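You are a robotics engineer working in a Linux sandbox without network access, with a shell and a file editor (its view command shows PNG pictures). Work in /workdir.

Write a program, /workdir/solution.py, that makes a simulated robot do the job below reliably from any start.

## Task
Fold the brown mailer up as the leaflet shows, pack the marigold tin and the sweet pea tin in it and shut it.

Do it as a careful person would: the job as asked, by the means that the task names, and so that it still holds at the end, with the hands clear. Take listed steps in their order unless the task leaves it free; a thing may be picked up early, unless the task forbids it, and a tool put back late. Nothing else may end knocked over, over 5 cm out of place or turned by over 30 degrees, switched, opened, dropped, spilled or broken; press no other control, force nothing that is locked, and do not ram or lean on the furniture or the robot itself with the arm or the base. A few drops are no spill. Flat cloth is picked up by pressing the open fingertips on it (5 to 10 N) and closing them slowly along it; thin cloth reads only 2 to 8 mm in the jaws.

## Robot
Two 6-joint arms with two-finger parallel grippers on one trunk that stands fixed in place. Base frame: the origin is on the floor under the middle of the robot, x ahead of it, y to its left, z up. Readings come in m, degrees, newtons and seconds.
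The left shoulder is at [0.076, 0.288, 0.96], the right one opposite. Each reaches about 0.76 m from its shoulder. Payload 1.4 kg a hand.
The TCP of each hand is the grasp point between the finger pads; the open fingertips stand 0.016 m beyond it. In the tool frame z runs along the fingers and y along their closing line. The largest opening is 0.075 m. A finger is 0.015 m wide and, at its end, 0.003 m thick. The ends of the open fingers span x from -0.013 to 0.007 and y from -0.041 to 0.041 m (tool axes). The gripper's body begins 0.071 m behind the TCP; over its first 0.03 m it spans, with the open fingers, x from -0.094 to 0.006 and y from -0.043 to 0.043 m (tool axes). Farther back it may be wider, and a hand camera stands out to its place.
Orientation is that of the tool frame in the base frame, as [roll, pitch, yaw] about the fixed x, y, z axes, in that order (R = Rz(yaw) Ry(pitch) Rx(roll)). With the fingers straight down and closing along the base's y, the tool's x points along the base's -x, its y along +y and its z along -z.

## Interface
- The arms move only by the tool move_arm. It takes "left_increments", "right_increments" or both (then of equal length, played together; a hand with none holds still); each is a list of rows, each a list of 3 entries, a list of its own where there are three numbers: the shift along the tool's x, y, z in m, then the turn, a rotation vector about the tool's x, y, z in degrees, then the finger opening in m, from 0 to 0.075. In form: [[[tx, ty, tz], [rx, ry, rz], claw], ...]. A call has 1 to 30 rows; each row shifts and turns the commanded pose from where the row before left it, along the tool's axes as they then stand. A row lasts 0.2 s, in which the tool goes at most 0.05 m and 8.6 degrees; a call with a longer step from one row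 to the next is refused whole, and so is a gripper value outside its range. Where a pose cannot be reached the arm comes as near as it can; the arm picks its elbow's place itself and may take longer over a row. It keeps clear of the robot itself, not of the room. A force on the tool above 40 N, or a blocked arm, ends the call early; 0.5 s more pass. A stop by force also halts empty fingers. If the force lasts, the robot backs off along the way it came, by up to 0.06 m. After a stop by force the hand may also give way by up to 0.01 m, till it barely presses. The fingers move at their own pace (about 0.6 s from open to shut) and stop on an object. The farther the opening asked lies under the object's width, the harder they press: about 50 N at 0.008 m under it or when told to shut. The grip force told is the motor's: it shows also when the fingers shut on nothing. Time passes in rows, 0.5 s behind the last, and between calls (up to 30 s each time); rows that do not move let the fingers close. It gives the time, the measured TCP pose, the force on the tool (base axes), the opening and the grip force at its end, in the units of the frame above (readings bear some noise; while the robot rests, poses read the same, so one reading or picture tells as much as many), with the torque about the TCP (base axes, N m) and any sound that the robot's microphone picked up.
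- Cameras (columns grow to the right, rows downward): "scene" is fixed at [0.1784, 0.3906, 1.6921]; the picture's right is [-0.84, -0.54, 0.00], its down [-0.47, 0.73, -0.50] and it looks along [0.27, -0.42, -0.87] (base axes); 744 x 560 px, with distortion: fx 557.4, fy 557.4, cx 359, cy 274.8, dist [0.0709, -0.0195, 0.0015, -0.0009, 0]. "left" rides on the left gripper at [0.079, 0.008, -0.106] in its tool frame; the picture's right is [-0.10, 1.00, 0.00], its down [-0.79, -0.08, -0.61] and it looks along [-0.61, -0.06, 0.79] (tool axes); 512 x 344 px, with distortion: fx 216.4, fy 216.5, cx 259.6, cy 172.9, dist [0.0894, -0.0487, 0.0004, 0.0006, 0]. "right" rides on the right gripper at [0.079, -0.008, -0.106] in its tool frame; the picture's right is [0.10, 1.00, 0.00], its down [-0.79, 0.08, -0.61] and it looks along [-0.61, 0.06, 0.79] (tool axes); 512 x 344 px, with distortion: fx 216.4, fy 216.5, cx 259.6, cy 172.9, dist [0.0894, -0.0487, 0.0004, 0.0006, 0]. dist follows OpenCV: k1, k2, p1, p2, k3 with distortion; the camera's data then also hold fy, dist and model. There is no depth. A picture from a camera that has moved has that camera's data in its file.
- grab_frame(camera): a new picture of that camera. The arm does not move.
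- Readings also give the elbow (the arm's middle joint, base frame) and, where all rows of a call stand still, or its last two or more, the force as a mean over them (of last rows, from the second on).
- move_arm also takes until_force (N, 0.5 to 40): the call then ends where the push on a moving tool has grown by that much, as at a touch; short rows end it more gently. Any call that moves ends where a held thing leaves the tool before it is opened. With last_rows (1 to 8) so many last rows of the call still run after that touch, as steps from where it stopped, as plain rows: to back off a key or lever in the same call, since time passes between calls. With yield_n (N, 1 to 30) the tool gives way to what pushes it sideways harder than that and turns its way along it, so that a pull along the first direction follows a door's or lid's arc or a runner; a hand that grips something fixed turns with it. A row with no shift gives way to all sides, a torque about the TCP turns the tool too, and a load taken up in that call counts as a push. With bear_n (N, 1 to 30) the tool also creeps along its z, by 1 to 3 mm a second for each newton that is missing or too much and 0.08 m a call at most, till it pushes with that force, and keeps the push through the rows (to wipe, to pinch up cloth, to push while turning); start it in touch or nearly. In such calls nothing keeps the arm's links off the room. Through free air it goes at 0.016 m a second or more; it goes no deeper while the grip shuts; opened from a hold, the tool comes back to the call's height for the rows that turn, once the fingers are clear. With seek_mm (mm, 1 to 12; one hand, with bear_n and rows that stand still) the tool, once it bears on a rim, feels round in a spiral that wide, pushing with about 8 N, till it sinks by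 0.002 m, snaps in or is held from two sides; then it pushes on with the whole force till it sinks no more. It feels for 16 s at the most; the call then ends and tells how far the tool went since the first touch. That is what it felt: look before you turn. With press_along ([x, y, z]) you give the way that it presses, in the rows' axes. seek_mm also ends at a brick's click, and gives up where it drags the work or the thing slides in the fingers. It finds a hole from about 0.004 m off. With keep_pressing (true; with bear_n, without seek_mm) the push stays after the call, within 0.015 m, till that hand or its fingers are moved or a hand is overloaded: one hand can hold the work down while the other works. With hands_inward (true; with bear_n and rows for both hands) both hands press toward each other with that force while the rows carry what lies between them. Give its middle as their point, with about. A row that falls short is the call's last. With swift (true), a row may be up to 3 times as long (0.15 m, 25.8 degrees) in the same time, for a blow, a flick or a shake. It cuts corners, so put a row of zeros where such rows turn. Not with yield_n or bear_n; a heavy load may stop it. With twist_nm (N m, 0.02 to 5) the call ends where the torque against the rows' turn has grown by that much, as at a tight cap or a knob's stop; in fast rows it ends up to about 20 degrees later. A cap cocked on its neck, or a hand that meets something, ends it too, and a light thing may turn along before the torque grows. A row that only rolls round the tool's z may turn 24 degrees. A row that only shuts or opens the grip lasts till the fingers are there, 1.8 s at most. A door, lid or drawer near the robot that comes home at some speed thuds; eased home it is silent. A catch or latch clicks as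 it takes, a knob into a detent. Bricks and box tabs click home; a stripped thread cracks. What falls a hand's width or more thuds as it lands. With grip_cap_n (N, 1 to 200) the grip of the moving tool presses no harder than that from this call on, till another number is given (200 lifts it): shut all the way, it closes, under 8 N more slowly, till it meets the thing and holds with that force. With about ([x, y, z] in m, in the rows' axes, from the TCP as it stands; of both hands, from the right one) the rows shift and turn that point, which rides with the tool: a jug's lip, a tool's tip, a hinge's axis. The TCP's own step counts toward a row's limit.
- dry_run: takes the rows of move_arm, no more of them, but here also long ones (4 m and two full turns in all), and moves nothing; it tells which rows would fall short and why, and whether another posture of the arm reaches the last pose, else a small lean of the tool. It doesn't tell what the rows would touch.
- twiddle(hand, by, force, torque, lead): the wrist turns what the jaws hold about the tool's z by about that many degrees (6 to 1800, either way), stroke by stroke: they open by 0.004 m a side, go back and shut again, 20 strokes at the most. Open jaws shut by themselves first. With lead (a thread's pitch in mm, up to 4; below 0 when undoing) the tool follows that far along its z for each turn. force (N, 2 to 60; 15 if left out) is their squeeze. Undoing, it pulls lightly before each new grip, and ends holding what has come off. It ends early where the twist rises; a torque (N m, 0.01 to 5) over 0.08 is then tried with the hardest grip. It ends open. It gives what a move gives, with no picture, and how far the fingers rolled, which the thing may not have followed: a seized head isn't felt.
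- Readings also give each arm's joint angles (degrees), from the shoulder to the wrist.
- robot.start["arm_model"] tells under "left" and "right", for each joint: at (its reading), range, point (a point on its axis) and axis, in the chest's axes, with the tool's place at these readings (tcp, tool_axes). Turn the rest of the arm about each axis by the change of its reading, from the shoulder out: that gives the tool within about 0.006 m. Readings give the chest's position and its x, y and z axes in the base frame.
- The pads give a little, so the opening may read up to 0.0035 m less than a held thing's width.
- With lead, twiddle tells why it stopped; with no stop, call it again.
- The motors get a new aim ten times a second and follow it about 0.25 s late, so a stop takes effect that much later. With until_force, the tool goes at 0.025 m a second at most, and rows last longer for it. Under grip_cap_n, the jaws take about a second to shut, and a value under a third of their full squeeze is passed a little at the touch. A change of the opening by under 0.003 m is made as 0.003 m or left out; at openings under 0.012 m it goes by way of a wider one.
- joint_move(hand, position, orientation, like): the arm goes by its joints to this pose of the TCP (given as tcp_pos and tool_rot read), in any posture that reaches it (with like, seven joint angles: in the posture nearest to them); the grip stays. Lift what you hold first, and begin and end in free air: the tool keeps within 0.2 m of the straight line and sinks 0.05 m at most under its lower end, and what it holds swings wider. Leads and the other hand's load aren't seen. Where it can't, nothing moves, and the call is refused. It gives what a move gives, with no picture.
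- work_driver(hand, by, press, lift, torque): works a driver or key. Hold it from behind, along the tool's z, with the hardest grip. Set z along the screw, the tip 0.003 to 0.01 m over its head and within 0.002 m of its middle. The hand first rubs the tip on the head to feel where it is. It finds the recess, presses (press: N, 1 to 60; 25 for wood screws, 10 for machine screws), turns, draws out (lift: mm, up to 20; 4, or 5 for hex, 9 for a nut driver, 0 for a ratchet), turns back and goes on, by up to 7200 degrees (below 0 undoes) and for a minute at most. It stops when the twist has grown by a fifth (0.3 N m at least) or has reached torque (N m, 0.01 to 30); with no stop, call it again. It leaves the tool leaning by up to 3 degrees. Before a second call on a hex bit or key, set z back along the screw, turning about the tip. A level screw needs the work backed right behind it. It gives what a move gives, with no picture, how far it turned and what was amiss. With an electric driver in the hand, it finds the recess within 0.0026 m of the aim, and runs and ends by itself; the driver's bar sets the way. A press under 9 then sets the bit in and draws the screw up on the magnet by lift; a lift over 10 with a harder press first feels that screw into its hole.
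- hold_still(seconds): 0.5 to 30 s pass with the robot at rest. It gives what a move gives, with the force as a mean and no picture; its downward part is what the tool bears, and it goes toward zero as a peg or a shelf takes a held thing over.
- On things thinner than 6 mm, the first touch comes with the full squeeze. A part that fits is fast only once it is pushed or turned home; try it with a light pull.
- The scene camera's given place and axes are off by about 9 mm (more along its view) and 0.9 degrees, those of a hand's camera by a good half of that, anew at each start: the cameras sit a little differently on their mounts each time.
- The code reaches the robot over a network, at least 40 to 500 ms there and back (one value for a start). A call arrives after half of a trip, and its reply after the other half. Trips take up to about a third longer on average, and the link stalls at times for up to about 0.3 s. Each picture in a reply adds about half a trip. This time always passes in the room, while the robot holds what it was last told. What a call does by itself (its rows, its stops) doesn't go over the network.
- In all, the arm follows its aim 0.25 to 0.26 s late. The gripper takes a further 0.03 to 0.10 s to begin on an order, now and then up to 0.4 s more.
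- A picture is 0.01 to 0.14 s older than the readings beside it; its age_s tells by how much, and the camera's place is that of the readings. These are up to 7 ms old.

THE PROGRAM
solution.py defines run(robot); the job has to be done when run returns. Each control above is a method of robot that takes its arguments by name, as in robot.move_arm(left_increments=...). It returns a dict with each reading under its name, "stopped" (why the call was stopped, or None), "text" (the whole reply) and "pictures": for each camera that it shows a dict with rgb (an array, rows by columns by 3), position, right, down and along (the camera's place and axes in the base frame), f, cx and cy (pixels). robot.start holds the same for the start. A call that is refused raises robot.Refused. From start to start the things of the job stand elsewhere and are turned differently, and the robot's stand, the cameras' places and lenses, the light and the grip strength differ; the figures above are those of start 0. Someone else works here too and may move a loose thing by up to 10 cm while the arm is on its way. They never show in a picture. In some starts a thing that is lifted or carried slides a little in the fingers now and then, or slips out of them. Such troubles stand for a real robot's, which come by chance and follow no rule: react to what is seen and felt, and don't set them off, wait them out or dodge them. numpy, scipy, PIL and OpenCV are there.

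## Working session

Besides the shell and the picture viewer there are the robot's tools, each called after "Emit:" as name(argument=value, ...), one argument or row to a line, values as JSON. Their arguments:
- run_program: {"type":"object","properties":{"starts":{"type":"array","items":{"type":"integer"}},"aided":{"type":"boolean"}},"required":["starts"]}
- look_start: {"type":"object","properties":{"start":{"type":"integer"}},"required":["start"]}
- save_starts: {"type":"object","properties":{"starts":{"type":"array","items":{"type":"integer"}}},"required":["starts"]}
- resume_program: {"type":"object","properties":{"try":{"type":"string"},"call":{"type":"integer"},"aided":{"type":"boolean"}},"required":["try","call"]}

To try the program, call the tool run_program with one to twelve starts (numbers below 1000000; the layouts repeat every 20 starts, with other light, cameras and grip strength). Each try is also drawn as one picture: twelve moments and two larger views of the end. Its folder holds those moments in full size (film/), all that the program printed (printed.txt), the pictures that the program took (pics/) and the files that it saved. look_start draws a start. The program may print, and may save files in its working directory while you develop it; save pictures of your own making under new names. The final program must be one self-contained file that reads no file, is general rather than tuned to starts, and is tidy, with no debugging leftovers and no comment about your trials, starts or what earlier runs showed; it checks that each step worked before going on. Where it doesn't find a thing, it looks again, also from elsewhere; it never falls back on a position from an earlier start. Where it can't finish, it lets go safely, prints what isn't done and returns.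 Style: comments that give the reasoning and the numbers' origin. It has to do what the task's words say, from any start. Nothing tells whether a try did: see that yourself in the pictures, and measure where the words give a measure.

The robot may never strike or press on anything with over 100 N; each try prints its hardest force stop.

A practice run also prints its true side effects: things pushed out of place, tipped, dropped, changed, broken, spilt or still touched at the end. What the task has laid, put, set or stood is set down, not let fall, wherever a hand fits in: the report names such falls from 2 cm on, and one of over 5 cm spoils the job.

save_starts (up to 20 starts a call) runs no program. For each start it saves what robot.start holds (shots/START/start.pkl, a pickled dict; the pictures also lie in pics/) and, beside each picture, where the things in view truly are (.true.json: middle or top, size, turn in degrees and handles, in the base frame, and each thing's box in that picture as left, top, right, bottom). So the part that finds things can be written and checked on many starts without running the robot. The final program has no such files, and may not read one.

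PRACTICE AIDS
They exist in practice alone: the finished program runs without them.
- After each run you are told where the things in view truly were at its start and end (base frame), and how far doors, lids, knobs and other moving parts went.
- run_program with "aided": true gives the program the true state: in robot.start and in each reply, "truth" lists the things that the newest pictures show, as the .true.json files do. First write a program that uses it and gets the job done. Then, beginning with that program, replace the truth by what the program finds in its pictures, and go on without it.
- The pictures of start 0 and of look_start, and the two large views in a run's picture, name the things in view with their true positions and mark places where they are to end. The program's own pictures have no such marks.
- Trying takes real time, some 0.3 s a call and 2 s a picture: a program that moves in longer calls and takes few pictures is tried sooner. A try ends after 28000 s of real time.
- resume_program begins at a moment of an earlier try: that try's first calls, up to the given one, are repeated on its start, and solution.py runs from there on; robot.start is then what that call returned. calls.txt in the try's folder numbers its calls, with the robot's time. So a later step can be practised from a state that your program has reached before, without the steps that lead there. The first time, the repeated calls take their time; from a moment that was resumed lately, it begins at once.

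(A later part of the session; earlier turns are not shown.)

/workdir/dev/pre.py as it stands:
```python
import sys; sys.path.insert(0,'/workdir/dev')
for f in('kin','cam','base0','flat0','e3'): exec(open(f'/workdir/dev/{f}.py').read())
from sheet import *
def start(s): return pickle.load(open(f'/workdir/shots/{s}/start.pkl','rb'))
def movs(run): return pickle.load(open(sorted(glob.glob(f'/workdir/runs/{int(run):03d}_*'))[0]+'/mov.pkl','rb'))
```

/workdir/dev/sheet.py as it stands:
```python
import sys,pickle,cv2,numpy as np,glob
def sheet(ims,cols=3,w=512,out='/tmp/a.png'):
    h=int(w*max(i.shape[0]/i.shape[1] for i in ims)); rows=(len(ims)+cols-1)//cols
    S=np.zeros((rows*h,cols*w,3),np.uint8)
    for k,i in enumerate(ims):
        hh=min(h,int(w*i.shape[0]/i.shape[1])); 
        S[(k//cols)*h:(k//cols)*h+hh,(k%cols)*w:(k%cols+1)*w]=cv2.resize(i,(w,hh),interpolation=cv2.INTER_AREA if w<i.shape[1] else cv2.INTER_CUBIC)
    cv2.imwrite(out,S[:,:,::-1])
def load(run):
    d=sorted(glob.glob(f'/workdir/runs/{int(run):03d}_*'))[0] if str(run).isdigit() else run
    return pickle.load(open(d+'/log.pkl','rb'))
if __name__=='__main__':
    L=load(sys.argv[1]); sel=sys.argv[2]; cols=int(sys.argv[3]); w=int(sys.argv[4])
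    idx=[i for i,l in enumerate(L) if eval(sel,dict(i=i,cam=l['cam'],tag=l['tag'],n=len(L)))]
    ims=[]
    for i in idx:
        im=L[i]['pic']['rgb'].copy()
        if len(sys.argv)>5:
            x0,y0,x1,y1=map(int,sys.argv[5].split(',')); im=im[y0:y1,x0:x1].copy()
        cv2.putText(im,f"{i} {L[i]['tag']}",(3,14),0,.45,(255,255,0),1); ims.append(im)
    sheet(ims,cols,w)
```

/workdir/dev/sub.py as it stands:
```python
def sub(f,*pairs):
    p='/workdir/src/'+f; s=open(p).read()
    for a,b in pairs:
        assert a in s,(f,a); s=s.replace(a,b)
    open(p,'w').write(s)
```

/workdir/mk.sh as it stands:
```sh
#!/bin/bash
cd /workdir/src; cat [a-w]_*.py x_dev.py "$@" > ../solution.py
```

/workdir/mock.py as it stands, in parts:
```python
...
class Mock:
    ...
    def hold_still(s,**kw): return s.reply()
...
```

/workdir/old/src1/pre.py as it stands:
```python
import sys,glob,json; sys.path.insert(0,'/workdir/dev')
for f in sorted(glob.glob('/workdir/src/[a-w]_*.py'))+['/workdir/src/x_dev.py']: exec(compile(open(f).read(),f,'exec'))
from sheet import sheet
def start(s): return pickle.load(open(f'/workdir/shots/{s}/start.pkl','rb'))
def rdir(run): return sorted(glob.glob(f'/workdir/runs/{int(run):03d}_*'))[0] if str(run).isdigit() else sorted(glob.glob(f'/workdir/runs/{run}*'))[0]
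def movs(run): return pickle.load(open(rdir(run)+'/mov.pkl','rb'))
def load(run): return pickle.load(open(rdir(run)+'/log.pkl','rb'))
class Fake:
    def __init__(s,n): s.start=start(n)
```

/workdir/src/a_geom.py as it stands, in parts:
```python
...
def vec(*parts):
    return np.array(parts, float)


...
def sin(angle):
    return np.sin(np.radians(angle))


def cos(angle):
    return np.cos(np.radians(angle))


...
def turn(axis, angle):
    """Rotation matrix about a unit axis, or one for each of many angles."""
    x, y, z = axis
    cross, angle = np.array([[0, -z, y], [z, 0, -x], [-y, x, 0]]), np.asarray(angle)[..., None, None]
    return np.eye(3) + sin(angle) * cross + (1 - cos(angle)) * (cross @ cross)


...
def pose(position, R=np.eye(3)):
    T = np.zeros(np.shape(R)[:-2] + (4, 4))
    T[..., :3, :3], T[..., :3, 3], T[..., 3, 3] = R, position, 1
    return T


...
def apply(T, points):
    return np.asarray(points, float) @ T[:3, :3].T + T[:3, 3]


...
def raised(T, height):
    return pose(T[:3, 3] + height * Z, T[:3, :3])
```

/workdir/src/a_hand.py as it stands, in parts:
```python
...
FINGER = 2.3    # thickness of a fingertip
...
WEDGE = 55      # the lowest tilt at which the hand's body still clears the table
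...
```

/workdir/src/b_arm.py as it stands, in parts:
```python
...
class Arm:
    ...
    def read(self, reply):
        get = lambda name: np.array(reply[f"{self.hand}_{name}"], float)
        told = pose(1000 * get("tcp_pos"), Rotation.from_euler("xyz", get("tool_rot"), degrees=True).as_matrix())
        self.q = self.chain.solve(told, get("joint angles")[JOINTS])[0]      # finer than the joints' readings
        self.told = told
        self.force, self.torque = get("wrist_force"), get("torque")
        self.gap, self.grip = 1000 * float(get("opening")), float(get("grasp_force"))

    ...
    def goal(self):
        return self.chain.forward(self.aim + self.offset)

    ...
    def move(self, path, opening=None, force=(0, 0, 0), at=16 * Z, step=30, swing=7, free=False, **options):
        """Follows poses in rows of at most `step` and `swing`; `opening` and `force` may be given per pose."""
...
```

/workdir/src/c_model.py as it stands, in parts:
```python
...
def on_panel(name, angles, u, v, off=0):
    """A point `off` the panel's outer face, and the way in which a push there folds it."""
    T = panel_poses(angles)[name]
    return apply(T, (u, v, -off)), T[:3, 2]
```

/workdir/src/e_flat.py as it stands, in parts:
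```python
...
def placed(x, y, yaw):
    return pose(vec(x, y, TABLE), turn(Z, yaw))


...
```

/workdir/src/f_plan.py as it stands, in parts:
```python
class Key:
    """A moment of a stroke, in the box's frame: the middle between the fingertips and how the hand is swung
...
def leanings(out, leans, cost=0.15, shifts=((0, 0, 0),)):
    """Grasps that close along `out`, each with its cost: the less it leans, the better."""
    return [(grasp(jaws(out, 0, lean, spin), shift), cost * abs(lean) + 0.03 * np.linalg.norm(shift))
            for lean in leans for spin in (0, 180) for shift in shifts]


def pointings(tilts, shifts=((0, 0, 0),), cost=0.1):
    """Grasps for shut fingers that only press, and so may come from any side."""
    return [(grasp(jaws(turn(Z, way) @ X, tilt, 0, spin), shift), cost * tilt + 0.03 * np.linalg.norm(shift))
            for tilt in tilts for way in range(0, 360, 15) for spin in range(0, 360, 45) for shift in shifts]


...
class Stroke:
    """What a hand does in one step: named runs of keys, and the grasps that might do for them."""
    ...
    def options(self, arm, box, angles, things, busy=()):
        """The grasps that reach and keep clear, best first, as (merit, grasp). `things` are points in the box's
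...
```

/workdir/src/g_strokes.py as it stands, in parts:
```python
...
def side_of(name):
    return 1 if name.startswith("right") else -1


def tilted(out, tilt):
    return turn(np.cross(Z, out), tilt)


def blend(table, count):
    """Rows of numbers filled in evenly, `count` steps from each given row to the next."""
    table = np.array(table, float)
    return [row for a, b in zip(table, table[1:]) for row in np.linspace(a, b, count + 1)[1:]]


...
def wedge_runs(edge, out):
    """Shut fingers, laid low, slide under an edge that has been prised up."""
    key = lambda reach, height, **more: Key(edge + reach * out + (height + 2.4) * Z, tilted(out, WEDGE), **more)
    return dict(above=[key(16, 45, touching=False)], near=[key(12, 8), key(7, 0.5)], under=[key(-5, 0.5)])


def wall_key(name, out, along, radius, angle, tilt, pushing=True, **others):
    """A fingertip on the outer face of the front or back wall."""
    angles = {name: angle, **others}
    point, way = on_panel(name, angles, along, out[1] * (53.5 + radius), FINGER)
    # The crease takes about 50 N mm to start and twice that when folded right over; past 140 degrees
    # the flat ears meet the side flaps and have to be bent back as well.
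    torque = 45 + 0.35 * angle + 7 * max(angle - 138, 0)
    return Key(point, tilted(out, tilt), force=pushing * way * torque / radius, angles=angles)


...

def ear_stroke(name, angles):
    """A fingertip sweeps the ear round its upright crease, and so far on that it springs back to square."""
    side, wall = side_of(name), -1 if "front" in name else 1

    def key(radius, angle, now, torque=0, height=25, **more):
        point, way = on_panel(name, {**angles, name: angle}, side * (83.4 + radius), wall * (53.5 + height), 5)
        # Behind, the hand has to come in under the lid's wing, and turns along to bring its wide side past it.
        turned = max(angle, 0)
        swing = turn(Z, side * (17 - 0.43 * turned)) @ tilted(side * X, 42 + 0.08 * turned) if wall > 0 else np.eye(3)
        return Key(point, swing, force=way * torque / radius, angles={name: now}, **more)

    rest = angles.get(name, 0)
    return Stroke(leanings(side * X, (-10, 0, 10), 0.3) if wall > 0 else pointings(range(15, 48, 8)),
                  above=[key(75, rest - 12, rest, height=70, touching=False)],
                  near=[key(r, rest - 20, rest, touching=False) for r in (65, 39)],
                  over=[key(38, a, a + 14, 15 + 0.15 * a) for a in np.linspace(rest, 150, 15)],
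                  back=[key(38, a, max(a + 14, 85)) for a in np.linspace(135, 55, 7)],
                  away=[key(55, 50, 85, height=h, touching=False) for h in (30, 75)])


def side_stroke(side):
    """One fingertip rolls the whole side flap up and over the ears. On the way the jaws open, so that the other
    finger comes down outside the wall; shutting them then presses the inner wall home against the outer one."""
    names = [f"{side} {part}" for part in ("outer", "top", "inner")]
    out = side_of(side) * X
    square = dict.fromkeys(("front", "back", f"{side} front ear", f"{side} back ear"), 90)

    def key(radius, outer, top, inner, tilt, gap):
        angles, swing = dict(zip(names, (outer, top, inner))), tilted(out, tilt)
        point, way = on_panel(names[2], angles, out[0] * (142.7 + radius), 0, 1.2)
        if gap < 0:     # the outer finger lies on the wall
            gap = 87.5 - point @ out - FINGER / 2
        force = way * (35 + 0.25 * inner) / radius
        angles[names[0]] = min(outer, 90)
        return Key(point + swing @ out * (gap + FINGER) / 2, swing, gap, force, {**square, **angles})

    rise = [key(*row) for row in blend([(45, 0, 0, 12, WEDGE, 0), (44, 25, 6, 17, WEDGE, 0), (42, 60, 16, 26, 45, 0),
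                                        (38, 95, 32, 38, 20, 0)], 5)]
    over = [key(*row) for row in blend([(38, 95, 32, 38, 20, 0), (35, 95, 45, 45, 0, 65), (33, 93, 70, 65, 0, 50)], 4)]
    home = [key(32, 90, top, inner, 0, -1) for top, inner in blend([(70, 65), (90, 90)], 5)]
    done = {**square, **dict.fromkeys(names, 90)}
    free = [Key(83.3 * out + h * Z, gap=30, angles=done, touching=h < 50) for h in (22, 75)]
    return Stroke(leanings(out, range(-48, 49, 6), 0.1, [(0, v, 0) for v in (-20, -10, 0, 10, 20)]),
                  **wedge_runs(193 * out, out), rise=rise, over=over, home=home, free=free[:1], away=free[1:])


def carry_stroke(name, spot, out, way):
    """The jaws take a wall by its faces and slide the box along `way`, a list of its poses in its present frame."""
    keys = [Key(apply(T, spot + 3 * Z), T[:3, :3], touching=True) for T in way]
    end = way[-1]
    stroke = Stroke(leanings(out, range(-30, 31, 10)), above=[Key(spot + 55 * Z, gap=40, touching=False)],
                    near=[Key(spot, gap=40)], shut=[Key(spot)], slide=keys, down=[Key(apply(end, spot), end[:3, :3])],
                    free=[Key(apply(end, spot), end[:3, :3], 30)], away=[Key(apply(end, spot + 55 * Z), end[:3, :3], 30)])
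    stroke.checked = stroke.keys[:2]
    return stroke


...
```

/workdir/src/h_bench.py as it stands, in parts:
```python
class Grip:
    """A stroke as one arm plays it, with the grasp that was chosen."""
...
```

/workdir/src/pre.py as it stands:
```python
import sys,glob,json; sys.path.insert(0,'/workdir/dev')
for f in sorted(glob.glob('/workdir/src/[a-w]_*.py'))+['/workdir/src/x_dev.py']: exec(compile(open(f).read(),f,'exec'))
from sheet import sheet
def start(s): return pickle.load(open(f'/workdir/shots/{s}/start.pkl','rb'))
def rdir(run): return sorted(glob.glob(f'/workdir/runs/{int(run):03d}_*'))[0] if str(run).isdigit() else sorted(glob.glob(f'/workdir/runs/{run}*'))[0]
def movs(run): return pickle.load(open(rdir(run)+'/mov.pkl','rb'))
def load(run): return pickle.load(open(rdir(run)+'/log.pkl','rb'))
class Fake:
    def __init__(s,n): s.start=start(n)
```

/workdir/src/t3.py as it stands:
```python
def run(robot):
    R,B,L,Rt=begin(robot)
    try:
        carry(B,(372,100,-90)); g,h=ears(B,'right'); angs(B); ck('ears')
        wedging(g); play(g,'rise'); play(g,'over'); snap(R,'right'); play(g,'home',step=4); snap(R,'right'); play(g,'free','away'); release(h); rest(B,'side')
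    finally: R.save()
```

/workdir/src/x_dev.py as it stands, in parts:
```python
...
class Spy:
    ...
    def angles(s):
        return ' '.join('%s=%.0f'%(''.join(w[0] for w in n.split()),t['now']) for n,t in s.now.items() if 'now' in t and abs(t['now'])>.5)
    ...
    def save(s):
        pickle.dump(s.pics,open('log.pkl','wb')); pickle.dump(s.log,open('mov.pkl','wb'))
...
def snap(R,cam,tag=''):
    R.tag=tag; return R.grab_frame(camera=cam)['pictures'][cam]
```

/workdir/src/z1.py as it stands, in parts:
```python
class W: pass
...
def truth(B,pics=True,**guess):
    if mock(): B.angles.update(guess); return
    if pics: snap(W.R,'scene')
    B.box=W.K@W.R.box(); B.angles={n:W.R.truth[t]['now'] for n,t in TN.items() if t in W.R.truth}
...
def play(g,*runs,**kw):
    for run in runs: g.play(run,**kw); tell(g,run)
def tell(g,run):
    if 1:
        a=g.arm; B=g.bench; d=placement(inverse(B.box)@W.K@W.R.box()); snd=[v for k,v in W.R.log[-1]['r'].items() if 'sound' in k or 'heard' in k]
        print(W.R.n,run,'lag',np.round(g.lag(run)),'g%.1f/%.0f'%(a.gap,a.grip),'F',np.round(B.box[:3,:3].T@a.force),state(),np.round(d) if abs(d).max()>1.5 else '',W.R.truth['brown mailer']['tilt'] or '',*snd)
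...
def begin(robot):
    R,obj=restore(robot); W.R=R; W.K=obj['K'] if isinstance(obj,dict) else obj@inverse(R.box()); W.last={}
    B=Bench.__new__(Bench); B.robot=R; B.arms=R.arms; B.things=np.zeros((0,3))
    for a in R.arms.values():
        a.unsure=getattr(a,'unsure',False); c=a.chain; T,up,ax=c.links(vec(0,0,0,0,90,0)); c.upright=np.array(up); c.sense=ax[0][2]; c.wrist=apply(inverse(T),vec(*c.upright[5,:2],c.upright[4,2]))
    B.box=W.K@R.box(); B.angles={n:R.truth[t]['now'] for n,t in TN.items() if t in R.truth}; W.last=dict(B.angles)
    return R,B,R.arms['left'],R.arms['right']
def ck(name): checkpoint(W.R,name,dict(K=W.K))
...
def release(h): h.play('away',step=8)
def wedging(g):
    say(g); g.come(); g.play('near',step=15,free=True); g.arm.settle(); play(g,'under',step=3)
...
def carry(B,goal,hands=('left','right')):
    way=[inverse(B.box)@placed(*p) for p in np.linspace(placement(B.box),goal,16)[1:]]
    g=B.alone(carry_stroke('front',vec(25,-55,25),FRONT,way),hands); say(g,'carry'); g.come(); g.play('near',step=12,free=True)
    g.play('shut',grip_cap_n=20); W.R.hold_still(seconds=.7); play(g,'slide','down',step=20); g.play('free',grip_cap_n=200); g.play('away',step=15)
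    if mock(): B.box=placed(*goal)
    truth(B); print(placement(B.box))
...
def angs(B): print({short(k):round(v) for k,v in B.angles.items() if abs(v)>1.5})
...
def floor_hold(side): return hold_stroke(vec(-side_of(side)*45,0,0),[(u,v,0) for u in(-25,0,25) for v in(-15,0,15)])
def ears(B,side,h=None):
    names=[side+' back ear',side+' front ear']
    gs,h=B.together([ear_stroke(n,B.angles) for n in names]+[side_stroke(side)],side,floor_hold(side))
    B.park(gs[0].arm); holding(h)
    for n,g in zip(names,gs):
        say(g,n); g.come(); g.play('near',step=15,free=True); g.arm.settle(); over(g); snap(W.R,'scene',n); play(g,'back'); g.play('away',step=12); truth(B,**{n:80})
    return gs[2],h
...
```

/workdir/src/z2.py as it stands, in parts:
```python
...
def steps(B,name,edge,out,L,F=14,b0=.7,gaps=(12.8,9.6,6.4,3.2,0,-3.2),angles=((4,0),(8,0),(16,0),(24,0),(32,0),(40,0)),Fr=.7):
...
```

```bash
cd /workdir; python3 - <<'E'
exec(open('/workdir/dev/sub.py').read())
sub('z1.py',("    return R,B,R.arms['left'],R.arms['right']","""    b=R.truth['seed tin board']; P=W.K@pose([b['centre'][0]*1e3,b['centre'][1]*1e3,751],turn(Z,b['yaw']))
    ts=[apply(W.K,np.array(R.truth[n]['centre'])*1e3)+vec(r*cos(a),r*sin(a),13) for n in('marigold tin','sweet pea tin') for r in(0,14,27) for a in range(0,360,30)]
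    B.things=np.vstack([apply(P,[(u,v,0) for u in np.linspace(-55,55,9) for v in np.linspace(-100,100,15)]),ts])
    return R,B,R.arms['left'],R.arms['right']"""))
E
sed -i 's/(372,100,-90)/(372,130,-90)/' src/t3.py; ./mk.sh y_ck.py z1.py t3.py; python3 mock.py | tail -3; python3 -c "
exec(open('/workdir/src/zpre2.txt').read()); print(R.truth['seed tin board'],B.things.min(0),B.things.max(0))"
```

```text
mock ok ['carry left up [-0.0, -0.0, 1.0] x [-1.0, -0.0, 0.0] at [0. 0. 2.]', '[372. 130. -90.]', 'hold left up [-0.32, -0.19, 0.93] x [0.9, -0.3, 0.3] at [-26.  -0.   4.]', 'right back ear right up [-0.0, -0.17, 0.98] x [0.0, -1.0, -0.2] at [ 0. -0.  1.]', 'right front ear right up [0.52, -0.0, 0.86] x [0.9, 0.0, -0.5] at [0. 0. 3.]', "{'f': 88, 'b': 93, 'l': -8, 't': 7, 'li': 11, 'lfe': -38, 'lbe': -40, 'ri': 8, 'rfe': 80, 'rbe': 80}", 'CK ears 231', ' right up [-0.0, -0.31, 0.95] x [0.0, -1.0, -0.3] at [  0. -20.   2.]', "{'f': 88, 'b': 93, 'l': -8, 't': 7, 'li': 11, 'lfe': -38, 'lbe': -40, 'ri': 8, 'rfe': 80, 'rbe': 80}", 'CK side 246']
{'name': 'seed tin board', 'centre': [0.445, -0.244, 0.745], 'size': [0.11, 0.2, 0.011], 'yaw': -78.0, 'tilt': 0, 'foot_top_z': [0.74, 0.751]} [ 326.2 -331.6  751. ] [ 541.9 -189.4  777. ]
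```

Emit:
resume_program(
  try="050_start17",
  call=205,
  aided=true,
)

```text
start 17: the program ran to its end; ended at 574 s after 52 calls; force stops 0; side effects: none; picture: runs/053_start17/film.png
truly, at the start (base frame, m): brown mailer middle [0.356, 0.076, 0.741], turned -77.0 degrees; marigold tin middle [0.4, -0.254, 0.764], turned -82.0 degrees; brown mailer inside top [0.36, 0.076, 0.742], turned -77.0 degrees; sweet pea tin middle [0.49, -0.235, 0.764], turned -74.0 degrees; brown mailer front wall middle [0.279, 0.058, 0.741], turned to 0.0 degrees (shut 90.0, open 0.0); brown mailer left front ear middle [0.256, 0.162, 0.741], turned to -0.0 degrees (shut 90.0, open 0.0); brown mailer left outer wall middle [0.331, 0.185, 0.741], turned to -0.0 degrees (shut 90.0, open 0.0); brown mailer left wall top middle [0.324, 0.212, 0.741], turned to 0.0 degrees (shut 90.0, open 0.0); brown mailer back wall middle [0.434, 0.094, 0.741], turned to -0.0 degrees (shut 90.0, open 0.0); brown mailer left back ear middle [0.408, 0.197, 0.741], turned to 0.0 degrees (shut 90.0, open 0.0); brown mailer right front ear middle [0.304, -0.046, 0.741], turned to -0.0 degrees (shut 90.0, open 0.0); brown mailer right outer wall middle [0.381, -0.034, 0.741], turned to -0.0 degrees (shut 90.0, open 0.0); brown mailer left inner wall middle [0.318, 0.239, 0.741], turned to 0.0 degrees (shut 90.0, open 0.0); seed tin board middle [0.445, -0.244, 0.745], turned -78.0 degrees; brown mailer right wall top middle [0.388, -0.061, 0.741], turned to 0.0 degrees (shut 90.0, open 0.0); brown mailer right back ear middle [0.456, -0.011, 0.741], turned to 0.0 degrees (shut 90.0, open 0.0)
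truly, at the end (base frame, m): brown mailer middle [0.376, 0.141, 0.741], turned -84.0 degrees; marigold tin middle [0.4, -0.254, 0.764], turned -82.0 degrees; brown mailer inside top [0.38, 0.142, 0.742], turned -84.0 degrees; sweet pea tin middle [0.49, -0.235, 0.764], turned -74.0 degrees; brown mailer left inner wall middle [0.357, 0.308, 0.747], turned to 11.1 degrees (shut 90.0, open 0.0); brown mailer left lid wing middle [0.424, 0.244, 0.847], turned to 0.1 degrees (shut 90.0, open 0.0); brown mailer left wall top middle [0.36, 0.281, 0.742], turned to 0.0 degrees (shut 90.0, open 0.0); brown mailer left front ear middle [0.297, 0.234, 0.765], turned to -38.6 degrees (shut 90.0, open 0.0); brown mailer left outer wall middle [0.363, 0.252, 0.741], turned to 0.6 degrees (shut 90.0, open 0.0); seed tin board middle [0.445, -0.244, 0.745], turned -78.0 degrees; brown mailer left back ear middle [0.432, 0.249, 0.766], turned to -39.8 degrees (shut 90.0, open 0.0); brown mailer tuck flap middle [0.441, 0.149, 0.92], turned to 6.9 degrees (shut 90.0, open 0.0); brown mailer lid middle [0.435, 0.148, 0.845], turned to -7.4 degrees (shut 90.0, open 0.0); brown mailer front wall middle [0.322, 0.135, 0.767], turned to 89.9 degrees (shut 90.0, open 0.0); brown mailer back wall middle [0.429, 0.147, 0.767], turned to 90.5 degrees (shut 90.0, open 0.0); brown mailer right lid wing middle [0.446, 0.052, 0.847], turned to 0.1 degrees (shut 90.0, open 0.0)
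truly, parts that move: brown mailer front wall turns from 90 (shut) to 0 (open) degrees: 0 at the start, 0 to 109.2 on the way, 89.9 at the end; brown mailer left front ear turns from 90 (shut) to 0 (open) degrees: -0 at the start, -38.6 to -0 on the way, -38.6 at the end; brown mailer left outer wall turns from 90 (shut) to 0 (open) degrees: -0 at the start, -0 to 1.5 on the way, 0.6 at the end; brown mailer left wall top turns from 90 (shut) to 0 (open) degrees: 0 at the start, 0 to 0 on the way, 0 at the end; brown mailer back wall turns from 90 (shut) to 0 (open) degrees: -0 at the start, -0 to 92.7 on the way, 90.5 at the end; brown mailer left back ear turns from 90 (shut) to 0 (open) degrees: 0 at the start, -39.8 to 0 on the way, -39.8 at the end; brown mailer right front ear turns from 90 (shut) to 0 (open) degrees: -0 at the start, -38.4 to 11.5 on the way, 4.5 at the end; brown mailer right outer wall turns from 90 (shut) to 0 (open) degrees: -0 at the start, -2.6 to 0.5 on the way, 0 at the end
carry left up [-0.0, -0.0, 1.0] x [-1.0, -0.0, 0.0] at [0. 0. 2.]
210 slide lag [-1. -1. -1.] g1.4/30 F [-2. -3. -0.]  [ 4. 25.  0.] 3
211 down lag [ 0. -1.  0.] g1.4/30 F [2. 0. 1.]  [ 3. 24.  0.] 1
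[371.4 128.3 -90. ]
hold left up [-0.32, -0.19, 0.93] x [0.9, -0.3, 0.3] at [-26.  -0.   4.]
218 press lag [5. 7. 4.] g0.0/37 F [-1. -3. 19.]   
right back ear right up [-0.0, -0.17, 0.98] x [0.0, -1.0, -0.2] at [ 0. -0.  1.]
226 over lag [ 2. -3. -2.] g0.0/41 F [ 2. -0.  0.] b=84 rbe=143  
226 over lag [ 2. -3. -2.] g0.0/41 F [ 2. -0.  0.]   
228 back lag [2. 1. 0.] g0.0/41 F [ 1. -3.  2.] rbe=74  
right front ear right up [0.52, -0.0, 0.86] x [0.9, 0.0, -0.5] at [0. 0. 3.]
234 over lag [-11.  18.   7.] g0.0/41 F [ 7. -6.  2.] f=109 b=85 ro=-3 rt=2 rfe=12 [0. 2. 1.] 1
234 over lag [-11.  18.   7.] g0.0/41 F [ 7. -6.  2.]  [0. 2. 1.] 1
236 back lag [ 1.  4. -0.] g0.0/40 F [-2.  2. -2.] f=104 ro=-0 rfe=6 [0. 8. 4.] 
{'f': 95, 'b': 85, 'l': -7, 't': 7, 'li': 11, 'lfe': -38, 'lbe': -40, 'ri': 9, 'rfe': 5, 'rbe': 74}
CK ears 238
 right up [-0.0, -0.31, 0.95] x [0.0, -1.0, -0.3] at [  0. -20.   2.]
245 under lag [-1. -1.  1.] g0.0/41 F [2. 1. 0.] f=95 ri=11 rfe=5  
247 rise lag [-3.  4.  4.] g0.0/40 F [ 3. -2.  1.] f=90 b=90  
248 over lag [-9.  5.  4.] g49.9/0 F [-1. -1.  2.] rt=18  
250 home lag [-13.   7.   6.] g7.4/0 F [-5.  4. -2.]   
252 free lag [-2.  3.  3.] g29.5/0 F [ 2.  0. -1.]   
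253 away lag [-0.  2.  3.] g29.5/0 F [-0. -0. -2.]   
{'f': 90, 'b': 90, 'l': -7, 't': 7, 'li': 11, 'lfe': -39, 'lbe': -40, 'rt': 18, 'ri': 12, 'rfe': 4, 'rbe': 74}
CK side 257
```

```bash
cd /workdir; python3 - <<'E'
s=open('/workdir/src/g_strokes.py').read(); a=s.index('def ear_stroke'); b=s.index('def side_stroke')
s=s[:a]+'''def ear_stroke(name, angles):
    """A fingertip sweeps the ear round its upright crease, and so far on that it springs back to square.

    It pushes low down and leans away from the ear: a push higher up would tip the wall in and jam the ear on the
    side flap. Behind, the hand has to come in under the lid's wing, and turns along to bring its wide side past it.
    """
    side, wall = side_of(name), -1 if "front" in name else 1

    def key(radius, angle, now, torque=0, height=None, **more):
        turned = max(angle, 0)
        height = np.interp(angle, (-40, 0, 70, 150), (20, 10, 10, 22)) if height is None else height
        point, way = on_panel(name, {**angles, name: angle}, side * (83.4 + radius), wall * (53.5 + height), 5)
        heading, tilt = (17 - 0.43 * turned, 42 + 0.08 * turned) if wall > 0 else (0.3 * turned - 35, 35)
        swing = turn(Z, side * heading) @ tilted(side * X, tilt)
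        return Key(point, swing, force=way * torque / radius, angles={name: now}, **more)

    rest = angles.get(name, 0)
    return Stroke(leanings(side * X, (-10, 0, 10), 0.3) if wall > 0 else pointings((0, 8), cost=0.3),
                  above=[key(75, rest - 12, rest, height=70, touching=False)],
                  near=[key(r, rest - 20, rest, touching=False) for r in (65, 39)],
                  over=[key(38, a, a + 10, 15 + 0.15 * a) for a in np.linspace(rest, 155, 15)],
                  back=[key(38, a, max(a + 10, 85)) for a in np.linspace(140, 55, 7)],
                  away=[key(55, 50, 85, height=h, touching=False) for h in (30, 75)])


'''+s[b:]
open('/workdir/src/g_strokes.py','w').write(s)
E
cat > src/t3.py <<'E'
def run(robot):
    R,B,L,Rt=begin(robot)
    try:
        carry(B,(372,130,-90)); ck('canon'); g,h=ears(B,'right'); angs(B); ck('ears')
        wedging(g); play(g,'rise'); play(g,'over'); snap(R,'right'); play(g,'home',step=4); snap(R,'right'); play(g,'free','away'); release(h); rest(B,'side')
    finally: R.save()
E
./mk.sh y_ck.py z1.py t3.py; python3 mock.py | tail -3
```

```text
CK canon 213

[('run', "carry(B,(372,130,-90)); ck('canon'); g,h=ears(B,'right'); angs(B); ck('ears')"), ('ears', 'gs,h=B.together([ear_stroke(n,B.angles) for n in names]+[side_stroke(side)],side,floor_hold(side))')] Trouble('the right hand cannot get at it')
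```

```bash
cd /workdir; cat > /tmp/d.py <<'E'
exec(open('/workdir/src/zpre2.txt').read())
box=placed(372,130,-90); A=dict(B.angles)
for n in ('right back ear','right front ear'):
    st=ear_stroke(n,A); print(n,len(st.options(Rt,box,A,np.zeros((0,3))))); why(st,Rt,box,A); A[n]=85
E
python3 /tmp/d.py
```

```text
right back ear 0
up [-0.0, -0.17, 0.98] x [0.0, -1.0, -0.2] slack 14 at above0 [22. 59. 62. 42. 50. 15.] [(1, 'over14'), (6, 'near1'), (9, 'back0')]
up [-0.0, -0.0, 1.0] x [0.0, -1.0, 0.0] slack -11 at above0 [22. 83. 14. 79. 48.  6.] [(10, 'over14'), (11, 'near1'), (12, 'over2')]
up [-0.0, 0.17, 0.98] x [0.0, -1.0, 0.2] slack -31 at near0 [24. 89. 14. 84. 48. -0.] [(8, 'over14'), (9, 'back0'), (10, 'over11')]
right front ear 3
up [-0.13, 0.04, 0.99] x [0.9, 0.5, 0.1] slack 13 at above0 [ 61.  14. 130.   9.  91. -25.] [(5, 'over11'), (6, 'back0'), (6, 'back3')]
up [-0.0, -0.0, 1.0] x [1.0, 0.3, 0.0] slack 4 at above0 [ 60.  11. 137.  -3.  93. -11.] [(8, 'over11'), (9, 'back0'), (9, 'back3')]
up [-0.0, -0.0, 1.0] x [1.0, 0.3, 0.0] slack 4 at above0 [ 60.  11. 137.  -3.  93. -11.] [(8, 'over11'), (9, 'back0'), (9, 'back3')]
```

```bash
cd /workdir; python3 - <<'E'
exec(open('/workdir/dev/sub.py').read())
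sub('g_strokes.py',("""                  above=[key(75, rest - 12, rest, height=70, touching=False)],
                  near=[key(r, rest - 20, rest, touching=False) for r in (65, 39)],
""","""                  above=[key(42, rest - 22, rest, height=72, touching=False)],
                  near=[key(40, rest - 22, rest, touching=False)],
"""),("leanings(side * X, (-10, 0, 10), 0.3) if wall > 0","leanings(side * X, range(-10, 11, 5), 0.2) if wall > 0"))
E
python3 /tmp/d.py;  ./mk.sh y_ck.py z1.py t3.py; python3 mock.py | tail -3
```

```text
right back ear 2
up [-0.0, -0.09, 1.0] x [0.0, -1.0, -0.1] slack 11 at above0 [25. 62. 56. 48. 50. 15.] [(9, 'over14'), (10, 'back0'), (10, 'near0')]
up [-0.0, -0.0, 1.0] x [0.0, -1.0, 0.0] slack 2 at above0 [25. 71. 37. 64. 49. 11.] [(10, 'over14'), (12, 'near0'), (12, 'over2')]
up [-0.0, -0.17, 0.98] x [0.0, -1.0, -0.2] slack 17 at over14 [ 49.  44. 127. -45. 107.  95.] [(1, 'over14'), (7, 'near0'), (9, 'back0')]
right front ear 3
up [-0.0, -0.0, 1.0] x [1.0, 0.3, 0.0] slack 15 at above0 [ 59.  17. 129.  -0.  92. -12.] [(8, 'over11'), (9, 'back0'), (9, 'back3')]
up [-0.0, -0.0, 1.0] x [1.0, 0.3, 0.0] slack 15 at above0 [ 59.  17. 129.  -0.  92. -12.] [(8, 'over11'), (9, 'back0'), (9, 'back3')]
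up [-0.0, -0.0, 1.0] x [1.0, 0.3, 0.0] slack 15 at above0 [ 59.  17. 129.  -0.  92. -12.] [(8, 'over11'), (9, 'back0'), (9, 'back3')]
mock ok ['carry left up [-0.0, -0.0, 1.0] x [-1.0, -0.0, 0.0] at [0. 0. 2.]', '[372. 130. -90.]', 'CK canon 213', 'hold left up [-0.26, -0.26, 0.93] x [1.0, -0.0, 0.3] at [-26.  -1.   4.]', 'right back ear right up [-0.0, -0.09, 1.0] x [0.0, -1.0, -0.1] at [ 0. -0.  1.]', 'right front ear right up [-0.0, -0.0, 1.0] x [1.0, 0.3, 0.0] at [0. 0. 0.]', "{'f': 88, 'b': 93, 'l': -8, 't': 7, 'li': 11, 'lfe': -38, 'lbe': -40, 'ri': 8, 'rfe': 80, 'rbe': 80}", 'CK ears 231', ' right up [-0.0, -0.31, 0.95] x [0.0, -1.0, -0.3] at [  0. -20.   2.]', "{'f': 88, 'b': 93, 'l': -8, 't': 7, 'li': 11, 'lfe': -38, 'lbe': -40, 'ri': 8, 'rfe': 80, 'rbe': 80}", 'CK side 246']
```

Emit:
resume_program(
  try="050_start17",
  call=205,
  aided=true,
)

```text
start 17: the program crashed; ended at 557 s after 48 calls; force stops 0; side effects: wj mailer is still touched; wj mailer right front ear is still touched; wj mailer right inner is still touched; picture: runs/054_start17/film.png
truly, at the start (base frame, m): brown mailer middle [0.356, 0.076, 0.741], turned -77.0 degrees; marigold tin middle [0.4, -0.254, 0.764], turned -82.0 degrees; brown mailer inside top [0.36, 0.076, 0.742], turned -77.0 degrees; sweet pea tin middle [0.49, -0.235, 0.764], turned -74.0 degrees; brown mailer front wall middle [0.279, 0.058, 0.741], turned to 0.0 degrees (shut 90.0, open 0.0); brown mailer left front ear middle [0.256, 0.162, 0.741], turned to -0.0 degrees (shut 90.0, open 0.0); brown mailer left outer wall middle [0.331, 0.185, 0.741], turned to -0.0 degrees (shut 90.0, open 0.0); brown mailer left wall top middle [0.324, 0.212, 0.741], turned to 0.0 degrees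 (shut 90.0, open 0.0); brown mailer back wall middle [0.434, 0.094, 0.741], turned to -0.0 degrees (shut 90.0, open 0.0); brown mailer left back ear middle [0.408, 0.197, 0.741], turned to 0.0 degrees (shut 90.0, open 0.0); brown mailer right front ear middle [0.304, -0.046, 0.741], turned to -0.0 degrees (shut 90.0, open 0.0); brown mailer right outer wall middle [0.381, -0.034, 0.741], turned to -0.0 degrees (shut 90.0, open 0.0); brown mailer left inner wall middle [0.318, 0.239, 0.741], turned to 0.0 degrees (shut 90.0, open 0.0); seed tin board middle [0.445, -0.244, 0.745], turned -78.0 degrees; brown mailer right wall top middle [0.388, -0.061, 0.741], turned to 0.0 degrees (shut 90.0, open 0.0); brown mailer right back ear middle [0.456, -0.011, 0.741], turned to 0.0 degrees (shut 90.0, open 0.0)
truly, at the end (base frame, m): brown mailer middle [0.367, 0.14, 0.742], turned -88.0 degrees; marigold tin middle [0.4, -0.254, 0.764], turned -82.0 degrees; brown mailer inside top [0.371, 0.14, 0.743], turned -88.0 degrees; sweet pea tin middle [0.49, -0.235, 0.764], turned -74.0 degrees; brown mailer right front ear middle [0.338, 0.047, 0.766], turned to 69.7 degrees (shut 90.0, open 0.0); brown mailer left outer wall middle [0.363, 0.252, 0.743], turned to 0.8 degrees (shut 90.0, open 0.0); brown mailer right inner wall middle [0.372, 0.022, 0.764], turned to 19.4 degrees (shut 90.0, open 0.0); brown mailer right outer wall middle [0.372, 0.028, 0.741], turned to 1.4 degrees (shut 90.0, open 0.0); brown mailer left wall top middle [0.362, 0.28, 0.743], turned to 0.0 degrees (shut 90.0, open 0.0); brown mailer right wall top middle [0.373, 0.003, 0.744], turned to 114.7 degrees (shut 90.0, open 0.0); brown mailer left front ear middle [0.294, 0.238, 0.766], turned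 to -38.4 degrees (shut 90.0, open 0.0); brown mailer right back ear middle [0.405, 0.052, 0.768], turned to 76.7 degrees (shut 90.0, open 0.0); brown mailer left back ear middle [0.434, 0.244, 0.765], turned to -39.5 degrees (shut 90.0, open 0.0); brown mailer left inner wall middle [0.361, 0.307, 0.749], turned to 11.1 degrees (shut 90.0, open 0.0); brown mailer front wall middle [0.313, 0.137, 0.767], turned to 87.5 degrees (shut 90.0, open 0.0); brown mailer back wall middle [0.424, 0.142, 0.767], turned to 83.3 degrees (shut 90.0, open 0.0)
truly, parts that move: brown mailer front wall turns from 90 (shut) to 0 (open) degrees: 0 at the start, 0 to 89.8 on the way, 87.5 at the end; brown mailer left front ear turns from 90 (shut) to 0 (open) degrees: -0 at the start, -38.4 to -0 on the way, -38.4 at the end; brown mailer left outer wall turns from 90 (shut) to 0 (open) degrees: -0 at the start, -0 to 0.9 on the way, 0.8 at the end; brown mailer left wall top turns from 90 (shut) to 0 (open) degrees: 0 at the start, 0 to 0 on the way, 0 at the end; brown mailer back wall turns from 90 (shut) to 0 (open) degrees: -0 at the start, -0 to 92.7 on the way, 83.3 at the end; brown mailer left back ear turns from 90 (shut) to 0 (open) degrees: 0 at the start, -39.7 to 0 on the way, -39.5 at the end; brown mailer right front ear turns from 90 (shut) to 0 (open) degrees: -0 at the start, -38.4 to 156.7 on the way, 69.7 at the end; brown mailer right outer wall turns from 90 (shut) to 0 (open) degrees: -0 at the start, -0 to 90.5 on the way, 1.4 at the end
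 0.93] x [0.9, -0.3, 0.3] at [-26.  -0.   4.]
218 press lag [6. 7. 4.] g0.0/37 F [-2. -3. 18.]   
right back ear right up [-0.0, -0.09, 1.0] x [0.0, -1.0, -0.1] at [ 0. -0.  1.]
226 over lag [-1. -2. -1.] g0.0/41 F [ 3. -3.  3.] b=83 rbe=145  
226 over lag [-1. -2. -1.] g0.0/41 F [ 3. -3.  3.]   
228 back lag [ 0.  1. -0.] g0.0/41 F [ 2. -5.  1.] rbe=77  
right front ear right up [-0.0, -0.0, 1.0] x [1.0, 0.3, 0.0] at [0. 0. 0.]
237 over lag [ 1.  1. -1.] g0.0/41 F [ 5. -3.  2.] f=86 rt=1 rfe=157  
237 over lag [ 1.  1. -1.] g0.0/41 F [ 5. -3.  2.]   
239 back lag [-2. -1.  1.] g0.0/40 F [ 0.  2. -2.] rfe=83  
{'f': 85, 'b': 84, 'l': -7, 't': 7, 'li': 11, 'lfe': -38, 'lbe': -40, 'ri': 8, 'rfe': 83, 'rbe': 77}
CK ears 241
 right up [-0.0, -0.31, 0.95] x [0.0, -1.0, -0.3] at [  0. -20.   2.]
248 under lag [-1.  2.  2.] g0.0/41 F [ 3. -1.  3.] ri=11  
250 rise lag [-6.  2.  1.] g0.0/41 F [ 5. -2.  1.] ro=90 rt=41 ri=33 rfe=90 rbe=90  
251 over lag [-15.   6.   0.] g49.9/0 F [-1.  1.  2.] ro=15 rt=95 ri=29 rfe=83 rbe=77  
Traceback (most recent call last):
  File "solution.py", line 1063, in run
    wedging(g); play(g,'rise'); play(g,'over'); snap(R,'right'); play(g,'home',step=4); snap(R,'right'); play(g,'free','away'); release(h); rest(B,'side')
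                                                                 ~~~~^^^^^^^^^^^^^^^^^
  File "solution.py", line 980, in play
    for run in runs: g.play(run,**kw); tell(g,run)
                     ~~~~~~^^^^^^^^^^
  File "solution.py", line 831, in play
    self.arm.move(self.poses(keys), [key.gap for key in keys] if gap is None else gap,
    ~~~~~~~~~~~~~^^^^^^^^^^^^^^^^^^^^^^^^^^^^^^^^^^^^^^^^^^^^^^^^^^^^^^^^^^^^^^^^^^^^^
  File "solution.py", line 301, in move
    self.send(rows, options)
    ~~~~~~~~~^^^^^^^^^^^^^^^
  File "solution.py", line 327, in send
    raise Trouble(f"the {self.hand} arm stopped: {[text for text in halts if text]}")
<run_path>.Trouble: the right arm stopped: ['stopped in row 5 (right hand): the held thing left the tool; the commanded pose is now the measured one']
```

```bash
cd /workdir; python3 - <<'E'
exec(open('/workdir/dev/sub.py').read())
s=open('/workdir/src/g_strokes.py').read(); a=s.index('def side_stroke'); b=s.index('def carry_stroke')
s=s[:a]+'''def side_stroke(side):
    """A fingertip rolls the whole side flap up and over the ears. Then the jaws open and come down astride the
    wall, which takes the inner wall down; shutting them presses it home against the outer one."""
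    names = [f"{side} {part}" for part in ("outer", "top", "inner")]
    out = side_of(side) * X
    square = dict.fromkeys(("front", "back", f"{side} front ear", f"{side} back ear"), 90)

    def rolling(radius, outer, top, inner, tilt, gap=0):
        angles, swing = dict(zip(names, (outer, top, inner))), tilted(out, tilt)
        point, way = on_panel(names[2], angles, out[0] * (142.7 + radius), 0, 1.2)
        angles[names[0]] = min(outer, 90)
        force = way * (35 + 0.25 * inner) / radius
        return Key(point + swing @ out * (gap + FINGER) / 2, swing, gap, force, {**square, **angles})

    def astride(height, gap, top, inner, down=0, touching=True):
        """The outer finger lies along the wall's outer face, at u = 86.5."""
        angles = {**square, **dict(zip(names, (90, top, inner)))}
        return Key((86.5 - gap / 2) * out + height * Z, gap=gap, force=-down * Z, angles=angles, touching=touching)

    rise = [rolling(*row) for row in blend([(45, 0, 0, 12, WEDGE), (44, 25, 6, 17, WEDGE), (42, 60, 16, 26, 45),
                                            (38, 95, 30, 30, 20), (36, 96, 35, 33, 0)], 5)]
    return Stroke(leanings(out, range(-48, 49, 6), 0.1, [(0, v, 0) for v in (-20, -10, 0, 10, 20)]),
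                  **wedge_runs(193 * out, out), rise=rise,
                  spread=[rolling(36, 96, 35, 33, 0, gap) for gap in range(13, 54, 8)],
                  down=[rolling(36, 94, 55, 50, 0, 53), astride(30, 44, 66, 62, 2), astride(15, 40, 72, 68, 2)],
                  shut=[astride(15, gap, 90 - 0.55 * (gap - 7), 90 - 0.65 * (gap - 7)) for gap in (32, 24, 16, 8)],
                  free=[astride(15, 7, 90, 90)], away=[astride(h, 7, 90, 90, touching=h < 50) for h in (15, 75)])


'''+s[b:]
s=s.replace("""free=[astride(15, 7, 90, 90)], away=[astride(h, 7, 90, 90, touching=h < 50) for h in (15, 75)])""","""away=[Key(83.3 * out + h * Z, gap=30, angles=done, touching=h < 50) for h in (15, 75)])""").replace("""    rise = [rolling(*row)""","""    done = {**square, **dict.fromkeys(names, 90)}
    rise = [rolling(*row)""").replace(", down=0, touching=True):",", down=0):").replace(", angles=angles, touching=touching)",", angles=angles)")
open('/workdir/src/g_strokes.py','w').write(s)
sub('z1.py',("def tell(g,run):","def steps(g,run,**kw):\n    for k in g.stroke.runs[run]:\n        g.stroke.runs['.']=[k]; play(g,'.',**kw)\ndef tell(g,run):"),
("def ears(B,side,h=None):","def regrip(B,arm,stroke): return Grip(B,arm,stroke,B.options(stroke,[arm.hand],B.box)[0][2])\ndef ears(B,side,h=None):"))
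E
python3 ck.py 54 ears
cat > src/t3.py <<'E'
def run(robot):
    R,B,L,Rt=begin(robot)
    try:
        g=regrip(B,Rt,side_stroke('right'))
        wedging(g); play(g,'rise'); steps(g,'spread'); snap(R,'right'); steps(g,'down',step=4); snap(R,'right'); steps(g,'shut'); snap(R,'right'); ck('shut')
        g.play(g.stroke.runs['shut'][-1:],gap=0); tell(g,'shut'); R.hold_still(seconds=.5); tell(g,'shut'); snap(R,'right'); steps(g,'away'); L.move([raised(L.goal(),h) for h in(10,75)],step=8); rest(B,'side')
    finally: R.save()
E
./mk.sh y_ck.py z1.py t3.py; python3 mock.py | tail -3
```

```text
/workdir/runs/054_start17 241
mock ok [' right up [-0.0, -0.31, 0.95] x [0.0, -1.0, -0.3] at [  0. -20.   2.]', 'CK shut 262', "{'f': 85, 'b': 84, 'l': -7, 't': 7, 'li': 11, 'lfe': -38, 'lbe': -40, 'ri': 8, 'rfe': 83, 'rbe': 77}", 'CK side 270']
```

Emit:
resume_program(
  try="054_start17",
  call=241,
  aided=true,
)

```text
start 17: the program ran to its end; ended at 596 s after 34 calls; force stops 0; side effects: none; picture: runs/055_start17/film.png
truly, at the start (base frame, m): brown mailer middle [0.356, 0.076, 0.741], turned -77.0 degrees; marigold tin middle [0.4, -0.254, 0.764], turned -82.0 degrees; brown mailer inside top [0.36, 0.076, 0.742], turned -77.0 degrees; sweet pea tin middle [0.49, -0.235, 0.764], turned -74.0 degrees; brown mailer front wall middle [0.279, 0.058, 0.741], turned to 0.0 degrees (shut 90.0, open 0.0); brown mailer left front ear middle [0.256, 0.162, 0.741], turned to -0.0 degrees (shut 90.0, open 0.0); brown mailer left outer wall middle [0.331, 0.185, 0.741], turned to -0.0 degrees (shut 90.0, open 0.0); brown mailer left wall top middle [0.324, 0.212, 0.741], turned to 0.0 degrees (shut 90.0, open 0.0); brown mailer back wall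 middle [0.434, 0.094, 0.741], turned to -0.0 degrees (shut 90.0, open 0.0); brown mailer left back ear middle [0.408, 0.197, 0.741], turned to 0.0 degrees (shut 90.0, open 0.0); brown mailer right front ear middle [0.304, -0.046, 0.741], turned to -0.0 degrees (shut 90.0, open 0.0); brown mailer right outer wall middle [0.381, -0.034, 0.741], turned to -0.0 degrees (shut 90.0, open 0.0); brown mailer left inner wall middle [0.318, 0.239, 0.741], turned to 0.0 degrees (shut 90.0, open 0.0); seed tin board middle [0.445, -0.244, 0.745], turned -78.0 degrees; brown mailer right wall top middle [0.388, -0.061, 0.741], turned to 0.0 degrees (shut 90.0, open 0.0); brown mailer right back ear middle [0.456, -0.011, 0.741], turned to 0.0 degrees (shut 90.0, open 0.0)
truly, at the end (base frame, m): brown mailer middle [0.368, 0.142, 0.741], turned -88.0 degrees; marigold tin middle [0.4, -0.254, 0.764], turned -82.0 degrees; brown mailer inside top [0.372, 0.142, 0.742], turned -88.0 degrees; sweet pea tin middle [0.49, -0.235, 0.764], turned -74.0 degrees; brown mailer left inner wall middle [0.362, 0.31, 0.747], turned to 11.1 degrees (shut 90.0, open 0.0); brown mailer left front ear middle [0.295, 0.241, 0.764], turned to -38.4 degrees (shut 90.0, open 0.0); brown mailer left wall top middle [0.363, 0.282, 0.742], turned to 0.0 degrees (shut 90.0, open 0.0); brown mailer left lid wing middle [0.433, 0.242, 0.846], turned to 0.1 degrees (shut 90.0, open 0.0); brown mailer left outer wall middle [0.364, 0.254, 0.741], turned to 0.8 degrees (shut 90.0, open 0.0); seed tin board middle [0.445, -0.244, 0.745], turned -78.0 degrees; brown mailer left back ear middle [0.434, 0.246, 0.764], turned to -39.4 degrees (shut 90.0, open 0.0); brown mailer tuck flap middle [0.449, 0.145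, 0.918], turned to 6.9 degrees (shut 90.0, open 0.0); brown mailer lid middle [0.437, 0.145, 0.844], turned to -7.4 degrees (shut 90.0, open 0.0); brown mailer front wall middle [0.313, 0.14, 0.767], turned to 85.5 degrees (shut 90.0, open 0.0); brown mailer back wall middle [0.424, 0.144, 0.767], turned to 85.5 degrees (shut 90.0, open 0.0); brown mailer right wall top middle [0.372, 0.059, 0.794], turned to 73.3 degrees (shut 90.0, open 0.0)
truly, parts that move: brown mailer front wall turns from 90 (shut) to 0 (open) degrees: 0 at the start, 0 to 89.8 on the way, 85.5 at the end; brown mailer left front ear turns from 90 (shut) to 0 (open) degrees: -0 at the start, -38.4 to -0 on the way, -38.4 at the end; brown mailer left outer wall turns from 90 (shut) to 0 (open) degrees: -0 at the start, -0 to 0.9 on the way, 0.8 at the end; brown mailer left wall top turns from 90 (shut) to 0 (open) degrees: 0 at the start, 0 to 0 on the way, 0 at the end; brown mailer back wall turns from 90 (shut) to 0 (open) degrees: -0 at the start, -0 to 92.7 on the way, 85.5 at the end; brown mailer left back ear turns from 90 (shut) to 0 (open) degrees: 0 at the start, -39.7 to 0 on the way, -39.4 at the end; brown mailer right front ear turns from 90 (shut) to 0 (open) degrees: -0 at the start, -38.4 to 156.7 on the way, 89.4 at the end; brown mailer right outer wall turns from 90 (shut) to 0 (open) degrees: -0 at the start, -0 to 90.5 on the way, 89.6 at the end
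 right up [-0.0, -0.31, 0.95] x [0.0, -1.0, -0.3] at [  0. -20.   2.]
248 under lag [-1.  0.  1.] g0.0/40 F [1. 1. 3.] ri=11  
250 rise lag [-5.  3.  1.] g0.0/41 F [ 1. -1.  1.] ro=90 rt=43 ri=32 rfe=90 rbe=90  
251 . lag [1. 1. 3.] g13.0/0 F [-6.  4.  0.] rt=50  
252 . lag [3. 1. 2.] g21.1/0 F [-7.  3. -0.]   
253 . lag [4. 1. 1.] g29.0/0 F [-5.  4. -0.] ro=89  
254 . lag [5. 2. 1.] g37.2/0 F [-4.  2.  0.] ri=30  
255 . lag [5. 1. 2.] g45.1/0 F [-4.  2.  0.] ro=87 rt=54  
256 . lag [6. 1. 0.] g53.0/0 F [-4.  3.  0.]   
258 . lag [ 1.  2. -1.] g53.0/0 F [-2. -2.  3.] ro=82 rt=76 ri=32 rfe=88 rbe=88  
259 . lag [-1.  3.  1.] g43.2/0 F [ 1. -0.  2.] ro=89 rt=84 ri=42  
260 . lag [-1.  2. -1.] g40.3/0 F [0. 0. 3.] rt=92 ri=46  
262 . lag [ 0.  1. -1.] g32.9/0 F [-8.  4.  0.] rt=96 ri=50 rbe=90  
263 . lag [-0.  1. -0.] g23.5/0 F [-5.  2. -1.] b=86 rt=99 ri=57  
264 . lag [-2.  1. -1.] g16.3/0 F [0. 1. 0.] rt=77 ri=92  
265 . lag [-0.  1. -2.] g7.0/4 F [-2.  2.  2.] rt=72 ri=107 rfe=90  
CK shut 266
267 shut lag [-1.  1. -2.] g5.5/53 F [-3.  2.  0.] rt=74  
268 shut lag [-1.  1. -2.] g5.5/53 F [-3.  2.  0.]   
270 . lag [ 0.  1. -1.] g29.5/0 F [-3.  2. -1.]   
271 . lag [-1.  2.  4.] g29.5/0 F [-3.  3. -2.]   
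{'f': 86, 'b': 86, 'l': -7, 't': 7, 'li': 11, 'lfe': -38, 'lbe': -39, 'ro': 90, 'rt': 73, 'ri': 105, 'rfe': 89, 'rbe': 89}
CK side 275
```

```bash
cd /workdir; cat > /tmp/d.py <<'E'
exec(open('/workdir/src/pre.py').read())
ms=movs(55); base=set(ms[0]['r'])
for m in ms:
    e={k:v for k,v in m['r'].items() if k not in base}
    if e: print(m['n'],e)
print(base)
LL=load(55); sheet([l['pic']['rgb'] for l in LL[:4]]+[cv2.imread(sorted(glob.glob(rdir(55)+'/film/*'))[-2])[:,:,::-1],LL[-1]['pic']['rgb']],3,560)
E
python3 /tmp/d.py
```

```text
267 {'left_mean force': [-2.45, 1.93, 17.57], 'right_mean force': [2.84, 3.85, 0.2]}
268 {'left_mean force': [-2.63, 2.21, 17.52], 'right_mean force': [2.44, 3.35, 0.37]}
272 {"left joints allow a turn about the tool's z of": [200.0, -40.0]}
274 {"left joints allow a turn about the tool's z of": [90.0, -160.0]}
{'right_torque', 'left_torque', 'chest position', 'left_tcp_pos', 'right_grasp_force', 'left_opening', 'right_joint angles', 'left_wrist_force', 'right_elbow', 'chest axes', 'right_tcp_pos', 'right_tool_rot', 'right_wrist_force', 'stopped', 'right_opening', 'left_tool_rot', "right joints allow a turn about the tool's z of", 't', 'left_grasp_force', 'left_joint angles', 'left_elbow'}
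```

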